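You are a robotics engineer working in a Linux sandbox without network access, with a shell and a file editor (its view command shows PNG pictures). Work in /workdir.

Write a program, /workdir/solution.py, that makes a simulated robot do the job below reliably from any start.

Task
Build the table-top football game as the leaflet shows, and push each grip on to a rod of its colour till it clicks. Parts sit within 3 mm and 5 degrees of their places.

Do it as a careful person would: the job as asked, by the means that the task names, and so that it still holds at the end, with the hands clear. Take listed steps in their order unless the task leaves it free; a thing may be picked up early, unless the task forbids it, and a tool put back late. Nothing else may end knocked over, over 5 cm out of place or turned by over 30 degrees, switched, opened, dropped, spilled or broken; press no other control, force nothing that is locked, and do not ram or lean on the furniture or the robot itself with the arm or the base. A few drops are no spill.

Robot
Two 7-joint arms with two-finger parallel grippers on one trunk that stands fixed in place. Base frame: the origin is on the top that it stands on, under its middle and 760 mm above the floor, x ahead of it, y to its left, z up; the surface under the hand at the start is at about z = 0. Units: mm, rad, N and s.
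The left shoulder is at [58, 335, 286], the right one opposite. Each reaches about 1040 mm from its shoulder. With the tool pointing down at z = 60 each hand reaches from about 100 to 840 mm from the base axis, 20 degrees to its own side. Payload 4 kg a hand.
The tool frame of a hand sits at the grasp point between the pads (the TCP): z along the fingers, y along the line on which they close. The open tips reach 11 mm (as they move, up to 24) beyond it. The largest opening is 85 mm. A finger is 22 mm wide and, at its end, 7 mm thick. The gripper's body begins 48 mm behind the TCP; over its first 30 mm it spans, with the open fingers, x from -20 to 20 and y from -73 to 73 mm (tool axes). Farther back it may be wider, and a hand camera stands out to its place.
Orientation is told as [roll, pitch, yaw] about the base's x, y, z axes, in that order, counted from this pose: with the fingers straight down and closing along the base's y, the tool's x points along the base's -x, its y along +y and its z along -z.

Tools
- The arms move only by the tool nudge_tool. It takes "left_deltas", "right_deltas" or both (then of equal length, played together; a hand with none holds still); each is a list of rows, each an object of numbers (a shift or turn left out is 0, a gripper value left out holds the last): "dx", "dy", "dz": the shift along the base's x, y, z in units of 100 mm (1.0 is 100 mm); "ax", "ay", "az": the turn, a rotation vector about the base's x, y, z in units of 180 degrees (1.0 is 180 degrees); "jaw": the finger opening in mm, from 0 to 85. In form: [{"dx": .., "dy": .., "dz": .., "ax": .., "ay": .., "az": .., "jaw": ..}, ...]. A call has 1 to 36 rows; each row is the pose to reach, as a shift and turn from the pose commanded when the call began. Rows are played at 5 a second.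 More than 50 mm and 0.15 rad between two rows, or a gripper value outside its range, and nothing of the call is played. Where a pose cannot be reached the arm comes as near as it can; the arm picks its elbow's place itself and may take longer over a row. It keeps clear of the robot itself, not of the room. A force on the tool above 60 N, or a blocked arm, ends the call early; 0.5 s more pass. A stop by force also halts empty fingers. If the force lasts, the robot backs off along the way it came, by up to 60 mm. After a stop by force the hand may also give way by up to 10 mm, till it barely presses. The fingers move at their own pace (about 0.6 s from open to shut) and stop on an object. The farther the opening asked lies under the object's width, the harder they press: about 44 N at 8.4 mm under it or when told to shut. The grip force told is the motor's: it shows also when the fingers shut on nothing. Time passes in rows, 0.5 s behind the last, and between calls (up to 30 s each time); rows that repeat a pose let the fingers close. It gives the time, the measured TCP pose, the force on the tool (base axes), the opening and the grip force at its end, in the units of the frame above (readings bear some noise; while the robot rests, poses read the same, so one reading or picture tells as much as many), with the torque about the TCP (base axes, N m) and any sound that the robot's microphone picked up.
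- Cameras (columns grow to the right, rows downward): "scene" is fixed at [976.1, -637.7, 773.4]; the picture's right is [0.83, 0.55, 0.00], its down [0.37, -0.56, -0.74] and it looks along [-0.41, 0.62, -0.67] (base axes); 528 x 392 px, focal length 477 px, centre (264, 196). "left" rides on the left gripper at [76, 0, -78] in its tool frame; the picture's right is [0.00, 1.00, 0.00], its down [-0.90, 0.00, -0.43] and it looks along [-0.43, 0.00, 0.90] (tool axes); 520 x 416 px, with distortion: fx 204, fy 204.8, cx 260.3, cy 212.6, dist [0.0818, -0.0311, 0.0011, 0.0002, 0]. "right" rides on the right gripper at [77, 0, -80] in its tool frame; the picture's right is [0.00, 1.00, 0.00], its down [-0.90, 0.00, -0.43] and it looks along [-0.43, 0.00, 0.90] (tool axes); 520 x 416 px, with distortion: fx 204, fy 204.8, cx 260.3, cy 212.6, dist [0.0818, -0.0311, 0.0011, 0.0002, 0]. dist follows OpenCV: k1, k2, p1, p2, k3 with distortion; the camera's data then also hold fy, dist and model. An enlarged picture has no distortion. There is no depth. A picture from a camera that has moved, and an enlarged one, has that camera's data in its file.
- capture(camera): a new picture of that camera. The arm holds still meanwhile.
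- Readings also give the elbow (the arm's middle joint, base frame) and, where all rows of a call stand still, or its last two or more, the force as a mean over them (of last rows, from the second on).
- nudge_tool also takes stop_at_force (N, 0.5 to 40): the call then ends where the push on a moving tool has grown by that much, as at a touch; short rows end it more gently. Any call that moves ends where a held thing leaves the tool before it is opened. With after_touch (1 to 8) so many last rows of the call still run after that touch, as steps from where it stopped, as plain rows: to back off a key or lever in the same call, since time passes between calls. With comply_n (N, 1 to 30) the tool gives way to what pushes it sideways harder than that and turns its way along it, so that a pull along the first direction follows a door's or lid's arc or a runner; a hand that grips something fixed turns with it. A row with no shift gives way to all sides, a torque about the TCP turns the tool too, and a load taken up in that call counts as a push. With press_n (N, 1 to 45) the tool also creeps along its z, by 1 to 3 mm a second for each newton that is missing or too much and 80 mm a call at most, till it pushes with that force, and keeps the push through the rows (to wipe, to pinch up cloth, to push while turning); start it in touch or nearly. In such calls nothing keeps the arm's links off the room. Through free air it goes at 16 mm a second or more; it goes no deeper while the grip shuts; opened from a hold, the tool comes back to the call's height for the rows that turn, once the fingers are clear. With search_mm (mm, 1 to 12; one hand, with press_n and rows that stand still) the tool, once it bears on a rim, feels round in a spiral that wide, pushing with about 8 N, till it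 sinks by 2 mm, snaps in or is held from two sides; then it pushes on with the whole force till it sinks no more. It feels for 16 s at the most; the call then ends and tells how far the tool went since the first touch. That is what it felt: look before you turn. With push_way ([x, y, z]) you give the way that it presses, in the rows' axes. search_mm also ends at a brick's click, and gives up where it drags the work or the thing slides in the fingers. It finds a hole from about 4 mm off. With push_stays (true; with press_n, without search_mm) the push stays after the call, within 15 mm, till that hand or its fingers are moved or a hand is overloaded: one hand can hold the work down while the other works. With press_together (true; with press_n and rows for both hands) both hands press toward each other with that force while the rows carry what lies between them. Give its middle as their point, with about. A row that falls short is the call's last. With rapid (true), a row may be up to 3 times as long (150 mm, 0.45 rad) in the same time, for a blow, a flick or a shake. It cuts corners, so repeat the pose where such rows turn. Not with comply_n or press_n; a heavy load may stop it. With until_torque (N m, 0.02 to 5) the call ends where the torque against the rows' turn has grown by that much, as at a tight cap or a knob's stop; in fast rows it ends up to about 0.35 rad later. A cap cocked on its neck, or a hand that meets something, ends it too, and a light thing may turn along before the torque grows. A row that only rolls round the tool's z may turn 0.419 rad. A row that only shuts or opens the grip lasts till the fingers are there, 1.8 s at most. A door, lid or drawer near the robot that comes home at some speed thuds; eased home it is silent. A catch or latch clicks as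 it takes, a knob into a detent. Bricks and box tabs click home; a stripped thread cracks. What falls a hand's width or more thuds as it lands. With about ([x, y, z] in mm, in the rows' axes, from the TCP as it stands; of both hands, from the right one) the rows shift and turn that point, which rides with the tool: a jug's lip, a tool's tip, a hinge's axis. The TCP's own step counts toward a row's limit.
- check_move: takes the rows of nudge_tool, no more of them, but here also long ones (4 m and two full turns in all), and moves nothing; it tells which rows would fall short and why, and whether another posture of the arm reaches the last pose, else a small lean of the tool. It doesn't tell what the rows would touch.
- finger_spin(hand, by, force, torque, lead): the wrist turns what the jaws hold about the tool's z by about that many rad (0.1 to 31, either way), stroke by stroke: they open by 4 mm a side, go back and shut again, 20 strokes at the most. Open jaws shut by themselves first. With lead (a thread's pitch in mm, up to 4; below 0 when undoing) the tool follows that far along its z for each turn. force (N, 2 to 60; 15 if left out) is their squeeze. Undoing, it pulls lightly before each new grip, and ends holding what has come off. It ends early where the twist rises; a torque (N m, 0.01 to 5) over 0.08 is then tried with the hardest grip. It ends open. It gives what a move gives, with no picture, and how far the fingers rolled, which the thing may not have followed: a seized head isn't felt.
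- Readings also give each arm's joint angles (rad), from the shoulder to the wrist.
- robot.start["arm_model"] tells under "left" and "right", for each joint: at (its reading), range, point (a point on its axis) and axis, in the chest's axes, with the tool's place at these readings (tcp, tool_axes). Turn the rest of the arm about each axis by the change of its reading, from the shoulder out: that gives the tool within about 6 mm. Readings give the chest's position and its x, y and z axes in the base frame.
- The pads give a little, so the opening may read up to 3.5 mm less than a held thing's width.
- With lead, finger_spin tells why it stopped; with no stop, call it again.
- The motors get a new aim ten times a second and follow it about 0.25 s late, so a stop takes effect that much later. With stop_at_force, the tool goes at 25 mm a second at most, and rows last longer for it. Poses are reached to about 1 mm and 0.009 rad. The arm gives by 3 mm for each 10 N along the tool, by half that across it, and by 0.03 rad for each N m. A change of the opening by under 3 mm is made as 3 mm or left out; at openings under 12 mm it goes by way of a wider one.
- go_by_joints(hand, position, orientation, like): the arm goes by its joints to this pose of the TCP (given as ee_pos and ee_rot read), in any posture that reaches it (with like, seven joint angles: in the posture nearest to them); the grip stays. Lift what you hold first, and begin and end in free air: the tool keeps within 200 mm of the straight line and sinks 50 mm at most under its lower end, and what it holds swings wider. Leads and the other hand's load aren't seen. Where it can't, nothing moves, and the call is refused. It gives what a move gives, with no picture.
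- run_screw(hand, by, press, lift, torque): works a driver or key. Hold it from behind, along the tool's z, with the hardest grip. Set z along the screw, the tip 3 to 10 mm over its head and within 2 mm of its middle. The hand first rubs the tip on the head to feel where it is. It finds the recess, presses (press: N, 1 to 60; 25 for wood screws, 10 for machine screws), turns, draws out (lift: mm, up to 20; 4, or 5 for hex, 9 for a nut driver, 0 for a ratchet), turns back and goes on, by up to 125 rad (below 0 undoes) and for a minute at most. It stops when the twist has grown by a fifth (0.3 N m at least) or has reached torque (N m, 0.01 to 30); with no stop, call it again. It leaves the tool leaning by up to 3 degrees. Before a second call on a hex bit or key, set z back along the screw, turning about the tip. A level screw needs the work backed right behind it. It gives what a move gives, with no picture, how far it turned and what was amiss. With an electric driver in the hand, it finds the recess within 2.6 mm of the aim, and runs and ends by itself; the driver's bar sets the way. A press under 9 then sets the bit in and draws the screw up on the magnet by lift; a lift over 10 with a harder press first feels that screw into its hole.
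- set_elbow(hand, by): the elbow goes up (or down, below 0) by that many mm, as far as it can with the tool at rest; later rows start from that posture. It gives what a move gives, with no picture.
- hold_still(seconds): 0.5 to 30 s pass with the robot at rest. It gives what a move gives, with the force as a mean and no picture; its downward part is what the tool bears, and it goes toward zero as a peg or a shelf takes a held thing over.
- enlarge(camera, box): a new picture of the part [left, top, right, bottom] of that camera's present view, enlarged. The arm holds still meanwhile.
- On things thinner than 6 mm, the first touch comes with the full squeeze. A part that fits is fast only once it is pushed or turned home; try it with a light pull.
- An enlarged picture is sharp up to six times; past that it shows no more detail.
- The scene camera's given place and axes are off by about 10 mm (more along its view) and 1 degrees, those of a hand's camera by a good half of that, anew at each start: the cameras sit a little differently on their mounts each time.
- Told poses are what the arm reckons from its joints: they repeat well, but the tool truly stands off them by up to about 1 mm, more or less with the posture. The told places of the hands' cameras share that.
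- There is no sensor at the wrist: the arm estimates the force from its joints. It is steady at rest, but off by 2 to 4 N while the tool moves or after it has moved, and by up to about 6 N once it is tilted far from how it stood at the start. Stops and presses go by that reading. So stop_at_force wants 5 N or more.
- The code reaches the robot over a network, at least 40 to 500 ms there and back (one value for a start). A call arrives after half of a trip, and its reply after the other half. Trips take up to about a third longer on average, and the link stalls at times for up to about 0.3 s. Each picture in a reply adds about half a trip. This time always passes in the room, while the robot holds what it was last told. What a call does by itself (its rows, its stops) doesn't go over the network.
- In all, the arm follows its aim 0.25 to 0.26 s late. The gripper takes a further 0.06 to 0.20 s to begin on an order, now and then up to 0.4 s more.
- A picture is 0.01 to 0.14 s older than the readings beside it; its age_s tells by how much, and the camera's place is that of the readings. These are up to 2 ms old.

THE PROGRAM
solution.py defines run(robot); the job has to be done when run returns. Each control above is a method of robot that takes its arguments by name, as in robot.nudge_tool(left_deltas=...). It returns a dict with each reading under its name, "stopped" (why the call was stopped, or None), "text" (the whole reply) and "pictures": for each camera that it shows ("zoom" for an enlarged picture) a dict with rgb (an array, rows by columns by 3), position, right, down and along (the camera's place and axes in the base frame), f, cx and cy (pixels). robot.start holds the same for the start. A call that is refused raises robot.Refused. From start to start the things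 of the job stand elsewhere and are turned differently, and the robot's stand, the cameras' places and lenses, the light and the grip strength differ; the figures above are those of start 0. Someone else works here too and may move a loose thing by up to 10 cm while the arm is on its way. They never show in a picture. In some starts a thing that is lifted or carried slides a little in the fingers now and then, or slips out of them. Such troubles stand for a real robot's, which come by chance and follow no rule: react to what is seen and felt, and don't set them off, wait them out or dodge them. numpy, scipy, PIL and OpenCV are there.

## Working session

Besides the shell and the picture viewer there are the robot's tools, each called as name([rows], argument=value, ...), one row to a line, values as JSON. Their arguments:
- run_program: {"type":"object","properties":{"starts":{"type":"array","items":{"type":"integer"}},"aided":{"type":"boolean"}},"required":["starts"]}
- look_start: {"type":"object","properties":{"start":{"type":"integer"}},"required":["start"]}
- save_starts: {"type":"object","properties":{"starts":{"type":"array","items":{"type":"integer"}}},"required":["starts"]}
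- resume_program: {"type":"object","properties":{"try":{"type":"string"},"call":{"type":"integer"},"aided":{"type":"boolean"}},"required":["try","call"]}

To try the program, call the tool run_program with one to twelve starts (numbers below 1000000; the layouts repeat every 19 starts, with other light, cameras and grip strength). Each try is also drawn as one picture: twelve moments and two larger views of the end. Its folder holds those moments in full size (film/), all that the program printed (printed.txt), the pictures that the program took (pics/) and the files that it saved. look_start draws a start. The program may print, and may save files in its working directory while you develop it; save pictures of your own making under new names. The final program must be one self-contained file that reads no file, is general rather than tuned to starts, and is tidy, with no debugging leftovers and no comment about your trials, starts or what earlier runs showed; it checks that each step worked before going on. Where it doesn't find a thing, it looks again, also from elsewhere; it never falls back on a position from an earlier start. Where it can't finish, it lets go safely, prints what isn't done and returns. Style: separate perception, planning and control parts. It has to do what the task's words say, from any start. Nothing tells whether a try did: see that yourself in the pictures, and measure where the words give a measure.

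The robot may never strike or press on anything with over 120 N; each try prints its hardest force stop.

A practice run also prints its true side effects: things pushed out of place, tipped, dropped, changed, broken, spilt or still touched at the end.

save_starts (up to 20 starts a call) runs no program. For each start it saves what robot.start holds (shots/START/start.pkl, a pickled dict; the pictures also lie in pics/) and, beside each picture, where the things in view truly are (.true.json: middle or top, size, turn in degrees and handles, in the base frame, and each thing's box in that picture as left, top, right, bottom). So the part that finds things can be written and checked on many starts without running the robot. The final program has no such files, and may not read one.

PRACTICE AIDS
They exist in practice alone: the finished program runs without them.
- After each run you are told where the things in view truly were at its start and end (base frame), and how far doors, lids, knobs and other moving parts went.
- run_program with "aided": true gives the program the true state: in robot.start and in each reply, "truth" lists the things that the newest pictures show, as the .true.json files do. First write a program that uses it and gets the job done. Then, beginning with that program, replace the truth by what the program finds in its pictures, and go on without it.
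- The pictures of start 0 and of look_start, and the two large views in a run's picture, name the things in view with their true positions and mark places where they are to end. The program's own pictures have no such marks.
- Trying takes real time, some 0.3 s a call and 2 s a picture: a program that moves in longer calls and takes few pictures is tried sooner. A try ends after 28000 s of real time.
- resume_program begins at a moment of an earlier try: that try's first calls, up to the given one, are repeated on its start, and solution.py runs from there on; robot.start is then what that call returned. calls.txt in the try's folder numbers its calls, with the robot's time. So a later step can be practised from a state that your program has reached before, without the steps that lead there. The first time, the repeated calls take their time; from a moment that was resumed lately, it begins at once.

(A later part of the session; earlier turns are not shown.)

```bash
cd /workdir; cat src/h_planner.py src/h_tchooser.py
```

```text
# ---- Postures and ways -----------------------------------------------------------------

Station = namedtuple("Station", "tool posture")
Load = namedtuple("Load", "thing held width origin")  # a thing in the fingers: its pose in the tool's axes, and where it lay
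STAND_OFF = shift(z=-95)  # from a grasp to the place from which the hand looks at it
RELEASE = 8.0  # how far the fingers open to let a thing go
TIGHT = -1.5  # the room at which the fingers have used up a thing's margin


def hover_height(kind):
    """How far above its seat a part is brought before it is set down."""
    return 60 if kind is GOAL else 70 if kind in RODS else 45


class Planner:
    """Finds postures, viewpoints and ways that the arms can reach and that touch nothing."""

    def __init__(self, start, table):
        self.arms = {side: Arm(start["arm_model"][side], start) for side in SIDES}
        self.stands = [Thing(STAND, shift(*arm.points[0, :2])) for arm in self.arms.values()]
        self.stands += [Thing(STAND, shift(z=z)) for z in (0, 350, 700)]
        self.table = table
        self.ceiling = 0.0  # while the table is not known, the hands stay above this height

    def reach(self, side, groups):
        """For groups of tool poses: a posture for each pose, and a cost that is infinite out of reach."""
        groups = np.asarray(groups)
        arm, (count, size) = self.arms[side], groups.shape[:2]
        costs, postures = np.full(count, np.inf), np.zeros((count, size, 7))
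        wrists = groups[..., :3, :3] @ arm.wrist + groups[..., :3, 3]
        near = (np.linalg.norm(wrists - arm.shoulder, axis=-1) < arm.LENGTH).all(1) & (groups[:, 0, 2, 2] < -0.34)
        for rank, swivel in enumerate(arm.SWIVELS if near.any() else ()):
            found, usable = (value.reshape(near.sum(), size, -1) for value in arm.solve(groups[near].reshape(-1, 4, 4), swivel))
            cost = 0.15 * rank + 3 * np.maximum(0.25 - arm.slack(found).min(1), 0)
            cost[~usable.all((1, 2)) | (np.ptp(found, axis=1).max(1) > 1.5)] = np.inf
            better = cost < costs[near]
            rows = np.flatnonzero(near)[better]
            costs[rows], postures[rows] = cost[better], found[better]
        lean = np.degrees(np.arccos(np.clip(-groups[:, 0, 2, 2], -1, 1)))
        return postures, costs + lean / 60 + (lean / 35) ** 2

    def station(self, side, tool):
        postures, costs = self.reach(side, [[tool]])
        if not np.isfinite(costs[0]):
            raise Trouble(f"the {side} hand cannot reach {tool[:3, 3].round()}")
        return Station(tool, postures[0, 0])

    def gaps(self, side, tools, postures, opening, ignore=(), load=None, other=None):
        """For each pose, the least room that is left round the arm, the hand and its load."""
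        tools, (centres, radii) = np.asarray(tools), hand_spheres(opening)
        things = self.table.besides(*ignore, load and load.thing)
        if load is not None:
            points = apply(load.held, np.vstack([box.edge_points(8) for box in load.thing.kind.boxes]))
            centres, radii = np.vstack([points, centres]), np.r_[np.zeros(len(points)), radii]
        hand, (links, link_radii) = spread(tools, centres), self.arms[side].spheres(postures)
        room = np.minimum(room_left(hand, radii, things + self.stands), 20 * room_left(links, link_radii + 2, things))
        room = np.minimum(room, (hand[..., 2] - radii).min(1) - self.ceiling - 1.2)
        return room if other is None else np.minimum(room, self.gaps_to_other(side, tools, postures, other))

    def gaps_to_other(self, side, tools, postures, other):
        """For each pose, the room that is left to the other arm at its station."""
        def body(arm, poses, bends):
            bulk, (links, radii) = np.vstack([hand_bulk(FULLY_OPEN), (0, 0, -20, 42)]), arm.spheres(bends)
            return np.concatenate([links, spread(poses, bulk[:, :3])], 1), np.r_[radii, bulk[:, 3]]

        own, radii = body(self.arms[side], tools, postures)
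        theirs, _ = body(self.arms[opposite(side)], other.tool[None], other.posture[None])
        return (np.linalg.norm(own[:, :, None] - theirs[0], axis=-1) - radii[:, None] - radii).min((1, 2)) - 8

    def can_swing(self, side, start, goal, other):
        """Whether an empty hand has ample room to go between two stations by its joints."""
        postures = np.linspace(start.posture, goal.posture, 24)
        return self.gaps(side, self.arms[side].forward(postures)[2], postures, FULLY_OPEN, other=other).min() > 40

    def route(self, side, start, goal, opening, load=None, other=None):
        """Stations along a low, clear way between two stations; None if there is none."""
        arm, ends = self.arms[side], np.array([start.tool[:3, 3], goal.tool[:3, 3]])
        first = arm.solve(start.tool[None], start.posture[2])[0][0]
        for height, slant in itertools.product((0, 130, 170, 220, 280, 340, 400, 460), (0.0, 0.3)):
            shares = np.array([0, slant, 1 - slant, 1])
            marks = ends[0] + shares[:, None] * (ends[1] - ends[0])
            marks[1:3, 2] = np.maximum(marks[1:3, 2], height)
            effort = np.maximum(np.linalg.norm(np.diff(marks, axis=0), axis=1) / 14, np.diff(shares) * np.abs(goal.posture - first).max() / 0.06)
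            steps = np.concatenate([leg + np.arange(n) / n for leg, n in enumerate(np.ceil(effort).astype(int)) if n] + [[3]])
            blend = first + np.interp(steps, range(4), shares)[:, None] * (goal.posture - first)
            tools = arm.forward(blend)[2]
            tools[:, :3, 3] = np.column_stack([np.interp(steps, range(4), column) for column in marks.T])
            tools[0], tools[-1] = start.tool, goal.tool
            postures = arm.solve(tools, blend[:, 2])[0]
            misses = np.linalg.norm(arm.forward(postures)[2][:, :3, 3] - tools[:, :3, 3], axis=1)
            slack = arm.slack(postures)
            if misses.max() > 3 or slack.min() < min(slack[0], 0) - 0.08 or np.abs(np.diff(postures, axis=0)).max(initial=0) > 0.4:
                continue
            room = self.gaps(side, tools, postures, opening, load=load, other=other)
            gone = np.linalg.norm(tools[:, None, :3, 3] - ends, axis=2)
            needed = np.minimum(room[[0, -1]], 10) + 0.3 * np.maximum(gone - 15, 0)
            if np.all(room >= np.minimum(needed.min(1), 22) - 3):
                return list(map(Station, tools, postures))
        return None

    def swing_within(self, side, way, other):
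        """The first and the last station of a long stretch of a way that an empty hand can swing across; None if there is none."""
        ends = [int(share * (len(way) - 1)) for share in (0, 0.1, 0.2, 0.35)]
        for first, cut in sorted(itertools.product(ends, ends), key=sum):
            if self.can_swing(side, way[first], way[-1 - cut], other):
                return first, len(way) - 1 - cut
        return None

    def is_covered(self, thing, where):
        """Whether a thing would catch on another if it were lifted straight up from a pose."""
        hull = thing.kind.hull.placed(where)
        points = np.vstack([box.edge_points(5) for box in boxes_of(self.table.besides(thing))])
        points = points[np.abs(points[:, 2] - hull.corners()[:, 2].max() - 52) < 50]
        return bool(np.any(hull.distance(np.c_[points[:, :2], np.full(len(points), hull.frame[2, 3])]) < 4))

    def way_up(self, side, start, load):
        """Tool poses that lift a load: straight up, or first sideways from under what covers it."""
        lift = hover_height(load.thing.kind) * Z
        if not self.is_covered(load.thing, load.origin):
            return [moved(start.tool, lift)]
        for aside in np.pad(np.vstack([ring(distance, 12) for distance in (20, 40, 70)]), ((0, 0), (0, 1))):
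            tools = [moved(start.tool, 3 * Z + share * aside) for share in np.linspace(0, 1, 8)] + [moved(start.tool, aside + lift)]
            room = self.gaps(side, tools, np.tile(start.posture, (len(tools), 1)), round(load.width), load=load)
            if room.min() > min(room[0], 0) - 0.5 and not self.is_covered(load.thing, moved(load.origin, aside)):
                return tools
        raise Trouble(f"the {load.thing.kind.name} cannot be got out from where it lies")

    def viewpoint(self, side, target, height, posture, aside=(0, 0), unlike=()):
        """A station from which the hand's camera sees a point from as nearly above as may be, or from so far aside.

        With other tool poses in unlike, it is one that sees the point quite otherwise than they do."""
        places = [(0, 0, 0)] + list(itertools.product((0.3, 0.55, 0.8, 1.1), range(0, 360, 45), (0.0, 0.5, 1.0)))
        cameras = np.array([shift(*target) @ turn(Z, way) @ shift(-slope * height, 0, height)
                            @ turn(Y, 180 - facing * np.degrees(np.arctan(slope))) for slope, way, facing in places])
        tools = (cameras[:, None] @ [turn(Z, spin) @ inverse(CAMERA_MOUNT) for spin in range(0, 360, 30)]).reshape(-1, 4, 4)

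        def sights(poses):
            return spread(np.linalg.inv(poses @ CAMERA_MOUNT), np.array([target]))[:, 0]

        across, down = (sights(tools)[:, :2] / sights(tools)[:, 2:]).T
        tools = tools[(np.abs(across) < 0.6) & (down > -0.5) & (down < 0.1)]
        postures, costs = self.reach(side, tools[:, None])
        astray = np.linalg.norm((tools @ CAMERA_MOUNT if np.any(aside) else tools)[:, :2, 3] - target[:2] - aside, axis=1)
        costs = 0.4 * costs + astray / (70 if np.any(aside) else 150) + 0.3 * np.abs(postures[:, 0] - posture).max(1)
        if len(unlike):
            turned = np.linalg.norm(tools[:, None, :3, :3] - np.array(unlike)[:, :3, :3], axis=(2, 3))
            shifted = np.linalg.norm(sights(tools)[:, None] - sights(np.array(unlike)), axis=2)
            costs -= (2 * turned + np.minimum(shifted, 250) / 70).min(1)
        else:
            costs += np.linalg.norm(sights(tools)[:, :2], axis=1) / 150
        for index in cheapest(costs):
            if self.gaps(side, tools[index][None], postures[index], FULLY_OPEN)[0] > 25:
                return Station(tools[index], postures[index, 0])
        raise Trouble(f"the {side} hand has no view of {np.round(target)}")

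    def sight_of_pitch(self, tool, opening, load):
        """How firmly the lines that a hand's camera would see from a pose fix the pose of the case."""
        camera, points = tool @ CAMERA_MOUNT, apply(self.table.case.pose, CASE.marks)
        boxes = hand_boxes(tool, opening) + boxes_of(self.table.besides(load and load.thing))
        boxes += Thing(load.thing.kind, tool @ load.held).boxes() if load else []
        local, normals = apply(inverse(camera), points), np.cross(Z, CASE.ways)
        shown = (np.abs(local[:, :2]) < local[:, 2:] * (1.1, 0.88)).all(1) & ~blocked(camera[:3, 3], points, boxes, 4)
        slopes = np.c_[normals[:, :2], np.cross(CASE.marks, normals)[:, 2] / 100] * unit(camera[:3, 3] - points)[:, 2:]
        return np.linalg.eigvalsh(slopes[shown].T @ slopes[shown])[0]

    def peek(self, side, tool, opening, load):
        """A station at or near a pose, turned like it, from which the camera sees the pitch well."""
        steps = (0, -40, 40, -80, 80, -130, 130)
        offsets = corners(steps, steps, (0, 45, 90)) @ self.table.case.pose[:3, :3].T
        tools = np.array([moved(tool, offset) for offset in offsets])
        postures, costs = self.reach(side, np.stack([tools, np.broadcast_to(tool, tools.shape)], 1))
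        for index in np.flatnonzero(np.isfinite(costs)):
            sight = self.sight_of_pitch(tools[index], opening, load)
            costs[index] += np.linalg.norm(offsets[index]) / 100 + 6 / (sight + 0.3)
        for index in cheapest(costs):
            if self.gaps(side, tools[index][None], postures[index, :1], opening, load=load)[0] > (15 if index else TIGHT):
                return Station(tools[index], postures[index, 0])
        raise Trouble(f"the {side} hand has no view of the pitch")

    def room_at(self, side, tools, postures, opening, ignore=()):
        """The least room that the hand has on straight ways from the first of the poses to each of the others."""
        room = self.gaps(side, tools[:1], postures[:1], opening, ignore)[0]
        if room < TIGHT:
            return room
        ways = list(itertools.product(range(1, len(tools)), (0.06, 0.15, 0.3, 0.6, 1.0)))
        path = [between(tools[0], tools[end], share) for end, share in ways]
        bends = np.array([postures[0] + (postures[end] - postures[0]) * share for end, share in ways])
        return min(room, self.gaps(side, path, bends, opening, ignore).min())

    def rest(self, side):
        """Where an idle hand waits."""
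        way = 70 if side == "left" else -70
        return self.station(side, shift(*self.arms[side].shoulder[:2], 380) @ turn(Z, way) @ shift(460) @ turn(Z, 180 - 1.3 * way) @ TOOL_DOWN)


def opposite(side):
    return SIDES[1 - SIDES.index(side)]


def cheapest(costs):
    return np.argsort(costs)[:np.isfinite(costs).sum()]


def room_left(centres, radii, things):
    """For each row of spheres, how far the nearest one stays outside the margins of the things."""
    room, radii = np.full(centres.shape[:2], 60.0), np.broadcast_to(radii, centres.shape[:2])
    for thing in things:
        near = thing.kind.hull.placed(thing.pose).distance(centres) - radii < 40
        for box in thing.boxes() if near.any() else ():
            room[near] = np.minimum(room[near], box.distance(centres[near]) - radii[near] - thing.kind.margin)
    return room.min(1)


# ---- Hands, grasps and places ----------------------------------------------------------

Carry = namedtuple("Carry", "cost side thing grasp goal brace", defaults=[None])  # brace: the other hand's grasp


class Chooser:
    """Chooses which hand takes which thing, how, and where to."""

    AWKWARD = 2.8  # the cost from which on it pays to set a thing down elsewhere first

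    def __init__(self, planner):
        self.planner, self.table = planner, planner.table

    def stations_at(self, side, kind, places, grasps, run_up=None):
        """For each place and grasp: the tool in the grasp, backed off and on its way in, with the postures and the cost."""
        tools, lift = (np.asarray(places)[:, None] @ [grasp.tool for grasp in grasps]).reshape(-1, 4, 4), hover_height(kind) * Z
        offsets = [lift] if run_up is None else [run_up, run_up + lift]
        tools = np.stack([tools, tools @ STAND_OFF] + [moved(tools, offset) for offset in offsets], 1)
        postures, costs = self.planner.reach(side, tools)
        return [value.reshape(len(places), len(grasps), *value.shape[1:]) for value in (tools, postures, costs)]

    def holds(self, side, thing, grasps):
        """The grasps by which a hand can take a thing where it lies, each with its cost and the arm's postures."""
        (tools,), (postures,), (costs,) = self.stations_at(side, thing.kind, [thing.pose], grasps)
        covered = thing.base is None and self.planner.is_covered(thing, thing.pose)
        for index in np.flatnonzero(np.isfinite(costs)):
            grasp, options = grasps[index], []
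            for rank, spare in enumerate(SPARES):
                room = self.planner.room_at(side, tools[index], postures[index], round(grasp.width + spare), [thing])
                if room > TIGHT:
                    options.append((0.3 * rank + 0.8 * max(0.5 - room, 0), spare))
                if not TIGHT - 5 < room < 0.5:
                    break
            if options:
                cost, spare = min(options)
                yield grasp._replace(opening=grasp.width + spare, cost=grasp.cost + cost + 0.6 * costs[index] + self.AWKWARD * covered), postures[index]

    def hold_on(self, thing):
        """The hand and the grasp by which it is easiest to take hold of a thing."""
        holds = [(side, grasp) for side in SIDES for grasp, _ in self.holds(side, thing, GRASPS[thing.kind])]
        if not holds:
            raise Trouble(f"no hand can get at the {thing.kind.name}")
        return min(holds, key=lambda hold: hold[1].cost)

    def carries(self, things, goals, grasps, run_up=None, least_room=0.0):
        """Ways to take one of some things and set it into one of some poses, the easiest first."""
        options = []
        for thing, side in itertools.product(things, SIDES):
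            holds = list(self.holds(side, thing, grasps))
            if holds:
                usable, starts = zip(*holds)
                tools, postures, costs = self.stations_at(side, thing.kind, goals, usable, run_up)
                costs += [grasp.cost for grasp in usable] + 0.15 * np.abs(postures[:, :, 0] - np.array(starts)[:, 0]).max(-1)
                options += [(Carry(costs[n, g], side, thing, usable[g], goals[n]), tools[n, g], postures[n, g])
                            for n, g in np.argwhere(np.isfinite(costs))]
        for carry, tools, postures in sorted(options, key=lambda option: option[0].cost):
            if self.planner.room_at(carry.side, tools, postures, round(carry.grasp.width + RELEASE), [carry.thing]) > least_room:
                yield carry

    def braced(self, carries, rod):
        """Those carries of a grip during which the other hand can hold the rod's short end."""
        holds = {}
        for carry in itertools.islice(carries, 200):
            side = opposite(carry.side)
            if side not in holds:
                holds[side] = sorted(self.holds(side, rod, TAIL_GRASPS), key=lambda hold: hold[0].cost)
            if holds[side]:
                grasps, postures = zip(*holds[side])
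                tools, postures, home = rod.pose @ [grasp.tool for grasp in grasps], np.array(postures), carry.goal @ carry.grasp.tool
                pushers = [self.planner.station(carry.side, moved(home, back * rod.pose[:3, 0])) for back in (0, RUN_UP)]
                room = np.minimum(self.planner.gaps_to_other(side, tools, postures[:, 0], pushers[0]),
                                  self.planner.gaps_to_other(side, tools @ STAND_OFF, postures[:, 1], pushers[1]))
                costs = [grasp.cost for grasp in grasps] + np.maximum(30 - room, 0) / 30 + np.where(room > 5, 0, np.inf)
                if np.isfinite(costs.min()):
                    yield carry._replace(cost=carry.cost + costs.min(), brace=grasps[costs.argmin()])

    def has_route(self, carry, rod=None):
        """Whether there is a clear way for a carry, and for the hand that holds the rod meanwhile."""
        planner, (side, thing, grasp), other = self.planner, carry[1:4], opposite(carry.side)
        ends = [planner.station(side, moved(where @ grasp.tool, (0, 0, hover_height(thing.kind)))) for where in (thing.pose, carry.goal)]
        if not planner.route(side, *ends, round(grasp.width), Load(thing, inverse(grasp.tool), grasp.width, thing.pose), planner.rest(other)):
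            return False
        return rod is None or planner.route(other, planner.rest(other), planner.station(other, rod.pose @ carry.brace.tool @ STAND_OFF),
                                            FULLY_OPEN, other=planner.station(side, moved(carry.goal @ grasp.tool, RUN_UP * rod.pose[:3, 0])))

    def with_route(self, carries, rod=None):
        """The first of some carries for which there is a clear way; None if there is none."""
        return next((carry for carry in itertools.islice(carries, 8) if self.has_route(carry, rod)), None)

    def fitting(self, things, goal, rod=None):
        """The best carry that fits one of some things; a grip goes on to a rod. None if there is none."""
        kind = things[0].kind
        if kind in RODS and things[0].is_astray():  # held by its shaft; once it is let go, its men swing down
            return self.with_route(self.carries(things, [goal @ turn(X, roll) for roll in range(-120, 121, 15)], ALL_ROUND[kind]))
        carries = self.carries(things, equal_poses(kind, goal), GRASPS[kind], rod and RUN_UP * rod.pose[:3, 0])
        if rod is not None:
            carries = sorted(itertools.islice(self.braced(carries, rod), 30), key=lambda carry: carry.cost)
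        return self.with_route(carries, rod)

    def relay(self, things, is_good):
        """A carry that sets one of some things down at a free place that a test finds good; None if there is none."""
        for thing in things:
            for spot in itertools.islice(self.free_places(thing), 24):
                places = [spot @ attitude for attitude in RESTS[thing.kind][0][:1 + (thing.kind in RODS)]]
                carry = self.with_route(self.carries([thing], places, shifting_grasps(thing.kind)))
                stand_in = Thing(thing.kind, carry.goal if carry else spot)
                with self.table.supposing(self.table.besides(thing) + [stand_in]):
                    if carry and is_good(stand_in):
                        return carry
        return None

    def righting(self, thing):
        """A carry that lays a thing on the table, in as good an attitude as one move allows."""
        spots = list(itertools.islice(self.free_places(thing), 16))
        for attitudes in RESTS[thing.kind]:
            places = [spot @ attitude for spot in spots for attitude in attitudes]
            carry = self.with_route(self.carries([thing], places, ALL_ROUND[thing.kind], least_room=TIGHT))
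            if carry:
                return carry
        raise Trouble(f"no hand can get the {thing.kind.name} from where it lies")

    def towards(self, things, goal, rod=None):
        """The next carry that brings one of some things to a goal: straight there, or to a handier place first."""
        if not things:
            raise Trouble("the part is not to be found")

        def is_handier(thing):
            onward = self.fitting([thing], goal, rod)
            return onward and (direct is None or onward.cost < direct.cost - 0.8)

        direct = self.fitting(things, goal, rod)
        if direct and (direct.cost < self.AWKWARD or direct.thing.kind in RODS):
            return direct
        return self.relay(things, is_handier) or direct or self.righting(things[0])

    def stays_in_reach(self, thing):
        """Whether a hand will get at a thing when its turn has come."""
        fixtures = [other for other in self.table.things if other.kind in (CASE, LEAFLET, HOLDER)]
        with self.table.supposing(fixtures + self.fitted_before(thing.kind)):
            holds = itertools.chain(*(self.holds(side, thing, shifting_grasps(thing.kind)) for side in SIDES))
            return any(grasp.cost < self.AWKWARD for grasp, _ in holds)

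    def fitted_before(self, kind):
        """The parts that may be in the case by the time that one of this kind is due."""
        seats = itertools.takewhile(lambda seat: seat.kind is not kind, SEATS)
        parts = [Thing(seat.kind, self.table.case.pose @ seat.pose) for seat in seats]
        return parts + [Thing(kind, part.pose @ GRIP_ON_ROD) for part in parts if kind in GRIPS and part.kind in RODS]

    def free_places(self, thing):
        """Frames on the table top that have room for a thing, the handiest first."""
        kind, case = thing.kind, self.table.case
        spots = np.array([spot for spot in level_grid(*WORKSPACE, 0, 25.0).reshape(-1, 3)
                          if cv2.pointPolygonTest(self.table.outline, spot[:2], True) > 0])
        tools = np.array([[shift(*spot[:2], 20) @ turn(Z, 180) @ TOOL_DOWN] for spot in spots])
        effort = sum(np.minimum(self.planner.reach(side, tools)[1], 1.5) for side in SIDES)
        effort += np.linalg.norm(spots - thing.pose[:3, 3], axis=1) / 600
        places = np.array([shift(*spot) @ turn(Z, heading(case.pose[:3, 0]) + angle) for spot in spots for angle in range(0, 360, 90)])
        hull = kind.hull.placed(RESTS[kind][0][0])
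        rims = spread(places, hull.edge_points(25))
        others = self.table.besides(thing) + self.fitted_before(RED_GRIP) + self.planner.stands
        room = np.min([other.kind.hull.placed(other.pose).distance(rims).min(1) for other in others], 0)
        on_top = [all(cv2.pointPolygonTest(self.table.outline, corner[:2], True) > -15 for corner in apply(place, hull.corners())) for place in places]
        tried = []
        for index in cheapest(effort.repeat(4) - np.minimum(room, 70) / 50 + np.where((room > 25) & on_top, 0, np.inf)):
            if all(max(apart(places[index], other)) > 60 for other in tried):
                tried.append(places[index])
                yield places[index]
```

```bash
cd /workdir; cat src/i_control.py src/j_lookout.py
```

```text
# ======================================================================================
# Control
# ======================================================================================

class Link:
    """The line to the robot, with its latest readings."""

    def __init__(self, robot):
        self.robot, self.readings = robot, robot.start

    def call(self, name, **arguments):
        try:
            reply = getattr(self.robot, name)(**arguments)
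        except self.robot.Refused as refusal:
            raise Trouble(f"the robot refused {name}: {refusal}") from refusal
        self.readings = {**self.readings, **reply}
        return reply


class Hand:
    """One arm with its fingers and its camera."""

    FAST, SLOW = (42.0, 7.0), (12.0, 3.0)  # mm and degrees for each row

    def __init__(self, link, side):
        self.link, self.side = link, side
        self.lens = {key: link.readings["pictures"][side][key] for key in ("f", "cx", "cy")}
        self.frame = np.array(link.readings["pictures"][side]["rgb"].shape[1::-1])
        self.offsets = [np.zeros(3)]  # from the tool's place as the readings have it to that which goes with the pictures
        self.tool = self.sensed()  # the pose that was last commanded; the tool keeps to it within about a millimetre
        self.correction = None  # from the camera's told pose to its true one, once that is measured
        self.gains = None  # the camera's white balance, once that is measured
        self.load = None

    def read(self, name):
        return np.array(self.link.readings[f"{self.side}_{name}"], float)

    def sensed(self):
        rotation = Rotation.from_euler("xyz", self.read("ee_rot")).as_matrix()
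        return pose(rotation, self.read("ee_pos") + np.median(self.offsets, 0)) @ TOOL_DOWN

    def note_move(self, aim, reply):
        """Keeps track of the commanded pose; gives how far the move fell short, in mm and degrees."""
        distance, angle = apart(self.sensed(), aim)
        self.tool = self.sensed() if reply["stopped"] or distance > 3 or angle > 1.2 else aim
        return distance, angle

    def station(self):
        return Station(self.tool, self.read("joint angles"))

    def opening(self):
        return int(np.clip(self.read("width").round(), 0, FULLY_OPEN))

    def holds(self):
        """Whether the hand's load is still between its fingers."""
        if self.load and self.read("width") < self.load.width - 3:
            self.load = None
        return self.load is not None

    def row(self, where):
        """The row of a move that takes the tool to a pose."""
        spin = Rotation.from_matrix(where[:3, :3] @ self.tool[:3, :3].T).as_rotvec() / np.pi
        return dict(zip(("dx", "dy", "dz", "ax", "ay", "az"), map(float, np.r_[(where - self.tool)[:3, 3] / 100, spin])))

    def play(self, poses, jaw=None, **options):
        """Plays poses as rows, and gives the last reply."""
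        for first in range(0, len(poses), 24):
            rows = [self.row(where) | ({} if jaw is None else {"jaw": float(jaw)}) for where in poses[first:first + 24]]
            reply = self.link.call("nudge_tool", **{self.side + "_deltas": rows}, **options)
            distance, angle = self.note_move(poses[first + len(rows) - 1], reply)
            if reply["stopped"] or distance > 7 or angle > 1.5:
                break
        return reply

    def follow(self, path, pace=FAST, jaw=None):
        """Goes along a path, starting and ending gently."""
        if not path:
            return
        path = [self.tool] + list(path)
        marks = np.r_[0, np.cumsum([max(np.divide(apart(a, b), pace)) + 1e-6 for a, b in zip(path, path[1:])])]
        count = int(marks[-1]) + 3
        steps = np.minimum(np.minimum(np.arange(1, count + 1), np.arange(count, 0, -1)) * 0.35, 1)
        shares = np.interp(np.cumsum(steps) / steps.sum() * marks[-1], marks, range(len(path)))
        legs = np.minimum(shares.astype(int), len(path) - 2)
        reply = self.play([between(path[leg], path[leg + 1], share - leg) for leg, share in zip(legs, shares)], jaw)
        distance, angle = apart(self.tool, path[-1])
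        if reply["stopped"] or distance > 6 or angle > 3:
            raise Trouble(f"the {self.side} hand did not get to {path[-1][:3, 3].round()}: {reply['stopped'] or 'out of reach'}")

    def feel_to(self, goal, force=9.0, step=5.0, **options):
        """Goes straight to a pose, but stops at a touch; tells whether it got there."""
        count = int(max(np.divide(apart(self.tool, goal), (step, 2.0)))) + 1
        reply = self.play([between(self.tool, goal, (row + 1) / count) for row in range(count)], stop_at_force=force, **options)
        return not reply["stopped"] and apart(self.tool, goal)[0] < 3

    def set_fingers(self, opening):
        self.play([self.tool], jaw=np.clip(opening, 0, FULLY_OPEN))

    def go_by_joints(self, station):
        """Swings the arm to a station; tells whether the robot found a way."""
        angles = Rotation.from_matrix((station.tool @ TOOL_DOWN)[:3, :3]).as_euler("xyz")
        position = station.tool[:3, 3] - np.median(self.offsets, 0)
        try:
            reply = self.link.call("go_by_joints", hand=self.side, position=position.tolist(),
                                   orientation=angles.tolist(), like=station.posture.tolist())
        except Trouble:
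            return False
        self.note_move(station.tool, reply)
        if reply["stopped"]:
            raise Trouble(f"the {self.side} arm was stopped: {reply['stopped']}")
        return True

    def raise_elbow(self):
        self.link.call("set_elbow", hand=self.side, by=300)

    def look(self, points=None, margin=12.0):
        """A view that is enlarged just so far that it holds the points; without points, the widest view."""
        correction = np.eye(4) if self.correction is None else self.correction
        low, high = np.zeros(2), self.frame
        if points is not None:
            local = apply(inverse(self.tool @ CAMERA_MOUNT @ correction), points)
            scale = self.lens["f"] / np.maximum(local[:, 2:], 20)
            pixels = local[:, :2] * scale + (self.lens["cx"], self.lens["cy"])
            low, high = np.clip([(pixels - margin * scale).min(0), (pixels + margin * scale).max(0)], 0, self.frame)
        half = self.frame * np.clip(((high - low) / self.frame).max(), 1 / 6, 1) / 2
        middle = np.clip((low + high) / 2, half, self.frame - half)
        reply = self.link.call("enlarge", camera=self.side, box=[int(round(edge)) for edge in np.r_[middle - half, middle + half]])
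        view = View(reply["pictures"]["zoom"], correction, self.gains)
        self.offsets.append(view.tool[:3, 3] - self.read("ee_pos"))
        view.hidden = view.cover([box.corners() for box in hand_boxes(view.tool, self.opening())], 4 if self.correction is None else 0.5)
        return view


class Crew:
    """Both hands, moved along ways that the planner finds clear."""

    EASY_PUSH, HARD_PUSH = 8.0, 46.0  # N

    def __init__(self, link, planner):
        self.link, self.planner = link, planner
        self.hands = {side: Hand(link, side) for side in SIDES}

    def alone(self, side):
        """One hand, with the other out of its way."""
        self.park(self.hands[opposite(side)])
        return self.hands[side]

    def outermost_first(self):
        """The hands in the order in which they can leave: the arm that reaches further lies over the other."""
        return sorted(self.hands.values(), key=lambda hand: -np.linalg.norm(hand.tool[:2, 3]))

    def park(self, hand):
        self.travel(hand, self.planner.rest(hand.side))

    def travel(self, hand, goal):
        """Takes a hand to a station; if it is empty, by its joints for as much of the way as there is room to."""
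        start, other = hand.station(), self.hands[opposite(hand.side)].station()
        if max(apart(start.tool, goal.tool)) < 2 and (hand.load or np.abs(start.posture - goal.posture).max() < 1.2):
            return
        swings = hand.load is None and max(np.divide(apart(start.tool, goal.tool), (150, 20))) + np.abs(start.posture - goal.posture).max() > 1
        if swings and self.planner.can_swing(hand.side, start, goal, other) and hand.go_by_joints(goal):
            return
        way = self.planner.route(hand.side, start, goal, hand.opening(), hand.load, other)
        if way is None:
            raise Trouble(f"the {hand.side} hand has no clear way to {goal.tool[:3, 3].round()}")
        first, last = swings and self.planner.swing_within(hand.side, way, other) or (0, 0)
        if last:
            hand.follow([station.tool for station in way[1:first + 1]])
            way = way[last + 1:] if hand.go_by_joints(way[last]) else way[first:]
        hand.follow([station.tool for station in way])
        if abs(hand.station().posture[2] - goal.posture[2]) > 0.6:
            hand.raise_elbow()

    def move_both(self, aims, rows=1):
        """Takes both hands to poses nearby at once."""
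        deltas = {hand.side + "_deltas": [hand.row(between(hand.tool, aim, (row + 1) / rows)) for row in range(rows)] for hand, aim in aims.items()}
        reply = self.link.call("nudge_tool", **deltas)
        for hand, aim in aims.items():
            hand.tool = hand.sensed() if reply["stopped"] else aim
        return reply

    def press_home(self, pusher, holder, way, free_run):
        """One hand pushes along a way and the other holds against it, till it clicks; tells whether it did.

        For the length of free_run it has to go easily. The arms bend under the load, so each step aims
        further by as much as the hands have given way."""
        wanted = {hand: hand.sensed() for hand in (pusher, holder)}
        unloaded, clicked = pusher.read("ft_force"), False
        for _ in range(40):
            aims = {}
            for hand, where in wanted.items():
                offset = (where - hand.sensed())[:3, 3]
                if hand is pusher:
                    offset += way * (3 - offset @ way)
                aims[hand] = pose(where[:3, :3] @ hand.sensed()[:3, :3].T @ hand.tool[:3, :3], hand.tool[:3, 3] + offset)
            reply = self.move_both(aims)
            clicked = "snap" in reply["text"] or "click" in reply["text"]
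            limit = self.HARD_PUSH if (pusher.sensed() - wanted[pusher])[:3, 3] @ way > free_run else self.EASY_PUSH
            if clicked or reply["stopped"] or (unloaded - pusher.read("ft_force")) @ way > limit:
                break
        self.move_both({hand: hand.sensed() for hand in wanted}, rows=4)
        return clicked


class Lookout:
    """Takes the cameras where they are needed, and keeps the beliefs about the table true to what they see."""

    HEIGHT, CLOSE = 450, 270  # of a camera that surveys, and of one that inspects the case
    ABOVE_ALL, ABOVE_PARTS = 275, 140  # heights that clear all that stands on the table, and all but the leaflet
    # For each round of a survey: the support that a find needs, and where each hand looks (from the case: ahead, left).
    ROUNDS = ((0.58, {"left": ((-240, 60), (-130, 330), (110, 330)), "right": ((130, 0), (100, -290), (-150, -290), (-240, -60))}),
              (0.48, {"left": ((0, 0), (220, 130), (0, 470), (-300, 330)), "right": ((0, -130), (220, -200), (0, -470), (-300, -330))}))

    def __init__(self, crew):
        self.crew, self.planner, self.table = crew, crew.planner, crew.planner.table
        self.detours = itertools.cycle(np.vstack([(0, 0), ring(60, 5)]))  # so that each survey looks from other places

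    @contextlib.contextmanager
    def aloft(self, ceiling):
        """For a while, the hands stay above a height."""
        for hand in self.crew.hands.values():
            self.crew.park(hand)
        self.planner.ceiling = ceiling
        try:
            yield
        finally:
            self.planner.ceiling = 0.0

    def look_down(self, side, target, radius=280, height=HEIGHT):
        hand = self.crew.alone(side)
        self.crew.travel(hand, self.planner.viewpoint(side, target, height, hand.station().posture))
        return hand.look(target[None], radius)

    def seek_case(self):
        """Roughly where the case is: by the fixed camera, or else by those on the hands."""
        where = spot_case(View(self.crew.link.call("capture", camera="scene")["pictures"]["scene"]))
        for side, spot in itertools.product(SIDES, ((500, 0), (400, 350), (150, 500))):
            if where is None:
                where = spot_case(self.look_down(side, np.array([spot[0], spot[1] if side == "left" else -spot[1], 0.0]), 600))
        if where is None:
            raise Trouble("the case is not to be seen")
        return where

    def calibrate(self, side, case):
        """Measures how a hand's camera sits on its mount; gives the pose of the case."""
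        hand, tools, views, fits = self.crew.alone(side), [], [], []
        for _ in range(9):
            station = self.planner.viewpoint(side, case[:3, 3], self.HEIGHT, hand.station().posture, unlike=tools)
            tools.append(station.tool)
            self.crew.travel(hand, station)
            view = hand.look(apply(case, CASE.points), 20)
            rough = spot_case(view)
            found = None if rough is None else fit([view], CASE, rough, anywhere(rough), reaches=(8, 4, 2, 1, 0.8))
            if found and found.support > 0.7 and found.seen > 0.4:
                views, fits, case = views[-3:] + [view], fits[-3:] + [found], levelled(found.pose, 0)
                if len(views) == 4:
                    correction, case, miss = solve_mount(views, fits)
                    if miss < 4:
                        hand.correction, hand.gains = correction, np.median([view.gains for view in views], 0)
                        return case
        raise Trouble(f"the {side} camera's views of the case do not agree")

    def survey(self):
        """Finds the case and all loose things afresh."""
        with self.aloft(self.ABOVE_ALL):
            where = self.seek_case()
            for side, hand in self.crew.hands.items():
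                if hand.correction is None:
                    where = self.calibrate(side, where)
            self.table.case = self.table.case or Thing(CASE, where)
            self.refind_case(self.look_down("right", where[:3, 3], 200))
            things = [self.table.case] + [thing for thing in self.table.things if thing.base is not None]
            middle, views = self.table.case.pose[:3, 3] + (*next(self.detours), 0), []
            for least, spots in self.ROUNDS:
                for side, spot in [(side, spot) for side in SIDES[::-1] for spot in spots[side]]:
                    with contextlib.suppress(Trouble):
                        views.append(self.look_down(side, middle + apply(turn(Z, heading(middle)), (*spot, 0))))
                things += take_stock(views, things + self.planner.stands, least)
                if len(things) > sum(STOCK.values()):
                    break
        for kind in (LEAFLET, HOLDER):
            things += [] if any(thing.kind is kind for thing in things) else self.table.loose(kind)
        known, self.table.things = self.table.things, things
        points = np.vstack([thing.points() for thing in things + self.planner.stands])
        self.table.outline = cv2.convexHull(points[:, :2].astype(np.float32)) if not known else self.table.outline
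        if not self.table.loose(LEAFLET):
            raise Trouble("the leaflet is not to be seen")
        for thing in [thing for thing in things if known and thing.kind in PARTS and thing.kind not in RODS and thing.base is None]:
            if not any(old.sure and not old.is_astray() and old.kind is thing.kind and apart(old.pose, thing.pose)[0] < 8 for old in known):
                self.inspect(thing)
        for kind in PARTS:
            self.seek_strays(kind, views)

    def seek_strays(self, kind, views):
        """Looks for the parts of a kind that the views of a survey have not shown in their usual attitude."""
        def is_missing():
            return len(self.table.loose(kind) + self.table.fitted(kind)) < STOCK[kind]

        for spot in stray_spots(views, kind, self.table.things + self.planner.stands, self.table.outline[:, 0]) if is_missing() else ():
            thing = Thing(kind, shift(*spot))
            if is_missing() and self.inspect(thing):
                self.table.things.append(thing)

    def inspect(self, thing):
        """Measures from several sides how a part lies that is about where it is thought to be; tells whether it is there."""
        kind, spot, views = thing.kind, thing.pose[:3, 3], []
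        with self.aloft(self.ABOVE_PARTS):
            for side in SIDES if spot[1] > 0 else SIDES[::-1]:
                for aside in np.vstack([(0, 0), ring(230, 5)]) if len(views) < 4 else ():
                    with contextlib.suppress(Trouble):
                        hand = self.crew.alone(side)
                        self.crew.travel(hand, self.planner.viewpoint(side, spot * (1, 1, 0), 320, hand.station().posture, aside))
                        views.append(hand.look(spot[None], 0.6 * kind.size.max() + 25))
        found = views and find_stray(views, kind, self.table.besides(thing) + self.planner.stands, spot)
        if not found or found.support < 0.42:
            return False
        thing.pose, thing.sure, thing.conviction = face_up(kind, found.pose), True, 0.0
        if max(np.divide(apart(thing.pose, levelled(thing.pose, kind.rest)), (2.5, 2.5))) < 1:
            thing.pose = levelled(thing.pose, kind.rest)
        if is_seated(kind, inverse(self.table.case.pose) @ thing.pose):
            thing.base = self.table.case
        return True

    def refind_case(self, view):
        """Finds the case anywhere in a view."""
        case, rough = self.table.case, spot_case(view)
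        if rough is not None:
            self.table.move(case, rough)
            found = fit([view], CASE, rough, on_table(rough), boxes_of(self.table.besides(case)), (8, 4, 2, 1, 0.8))
        if rough is None or found.support < 0.6:
            raise Trouble("the case is not where it was")
        self.table.move(case, found.pose)

    def cover(self, *left_out):
        """The boxes of all that may hide a thing, with each load where its hand is now."""
        for hand in self.crew.hands.values():
            if hand.load:
                hand.load.thing.pose = hand.tool @ hand.load.held
        return boxes_of(self.table.besides(*left_out))

    def check_case(self, hand, tool):
        """Measures the case anew, from a place near a pose of the hand where its camera sees the lines."""
        case = self.table.case
        self.crew.travel(hand, self.planner.peek(hand.side, tool, hand.opening(), hand.load))
        found = fit([hand.look(apply(case.pose, CASE.marks))], CASE, case.pose, near(case.pose), self.cover(case))
        if found.support < 0.7:
            raise Trouble("the case is not where it was")
        self.table.move(case, found.pose)

    def check_loose(self, hand, thing):
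        """Measures a loose thing anew from where a hand is; tells whether it lies as it was thought to."""
        def merit(found):
            return found.support + 0.3 * (thing.kind in GRIPS and hole_agrees(view, found.pose))

        def best_from(start):
            fits = [fit([view], thing.kind, start, on_table(start), self.cover(thing), reaches) for reaches in ((5, 3, 1.5, 0.8, 0.6), (2, 1, 0.6))]
            return max(fits, key=lambda found: found.support)

        view, before = hand.look(thing.points(), 15), thing.pose
        found = best_from(before)
        if thing.kind in GRIPS + (GOAL,):
            turned = best_from(before @ turn(Z, 180))
            conviction = thing.conviction + found.seen * (merit(found) - merit(turned))
            found, thing.conviction = turned if conviction < 0 else found, abs(conviction)
        if found.support < 0.42 or found.seen < 0.25:
            raise Trouble(f"the {thing.kind.name} is not where it was")
        thing.pose = found.pose
        distance, angle = apart(before, found.pose)
        return distance < 8 and angle < 6

    def check_load(self, hand):
        """Measures how the thing that a hand holds sits in its fingers; gives the thing's pose."""
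        kind, held = hand.load.thing.kind, hand.load.held
        view = hand.look(apply(hand.tool @ held, kind.points), 10)
        found = fit_in_fingers(view, kind, view.tool @ held, view.tool @ shift(z=tip_reach(hand.opening()) - 6))
        if found.support < 0.4:
            raise Trouble(f"the {kind.name} does not sit in the fingers as it should")
        hand.load = hand.load._replace(held=inverse(view.tool) @ found.pose)
        return found.pose

    def check_rod(self, hand, rod, least=0.38):
        """Measures a rod in the case anew; gives how far it has slid and rolled from its seat, in mm and degrees."""
        seat = self.table.case.pose @ seat_of(rod.kind).pose
        view, fits, slid = hand.look(rod.points(), 10), [], apply(inverse(seat), rod.pose[:3, 3])[0]
        for roll, slide in itertools.product((0, 20, -20, 45, -45, 80, -80), (slid, -8, 8)):
            if all(found.support < 0.6 for found in fits):
                start = seat @ shift(slide) @ turn(X, roll)
                fits.append(fit([view], rod.kind, start, in_notches(start), self.cover(rod)))
        found = max(fits, key=lambda found: found.support)
        if found.support < least:
            raise Trouble(f"the {rod.kind.name} is not in its notches")
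        slide, _, _, roll, _, _ = to_vector(inverse(seat) @ found.pose)
        self.table.move(rod, found.pose @ turn(X, -np.degrees(roll)))
        return slide, np.degrees(roll)

    def sits(self, hand, part):
        """Whether a hand's camera shows a part where it was put."""
        if part.kind in RODS:
            with contextlib.suppress(Trouble):
                self.check_rod(hand, part, 0.55)
                return is_seated(part.kind, inverse(self.table.case.pose) @ part.pose)
            return False
        found = fit([hand.look(part.points(), 8)], part.kind, part.pose, near(part.pose), self.cover(part))
        return found.support > 0.55 and apart(part.pose, found.pose)[0] < 2.5

    def watchers(self, target):
        """Each hand in turn, with its camera close above a point of the case."""
        for side in SIDES if target[1] > 0 else SIDES[::-1]:
            hand = self.crew.alone(side)
            self.check_case(hand, self.planner.viewpoint(side, target, self.CLOSE, hand.station().posture).tool)
            yield hand

    def confirm(self, part, hands=()):
        """Makes sure that a part sits where it was put; if it does not, it counts as loose again."""
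        part.sure = any(self.sits(hand, part) for hand in itertools.chain(hands, self.watchers(part.pose[:3, 3] * (1, 1, 0))))
        if not part.sure:
            part.base = None
            raise Trouble(f"the {part.kind.name} does not sit in its place")
```

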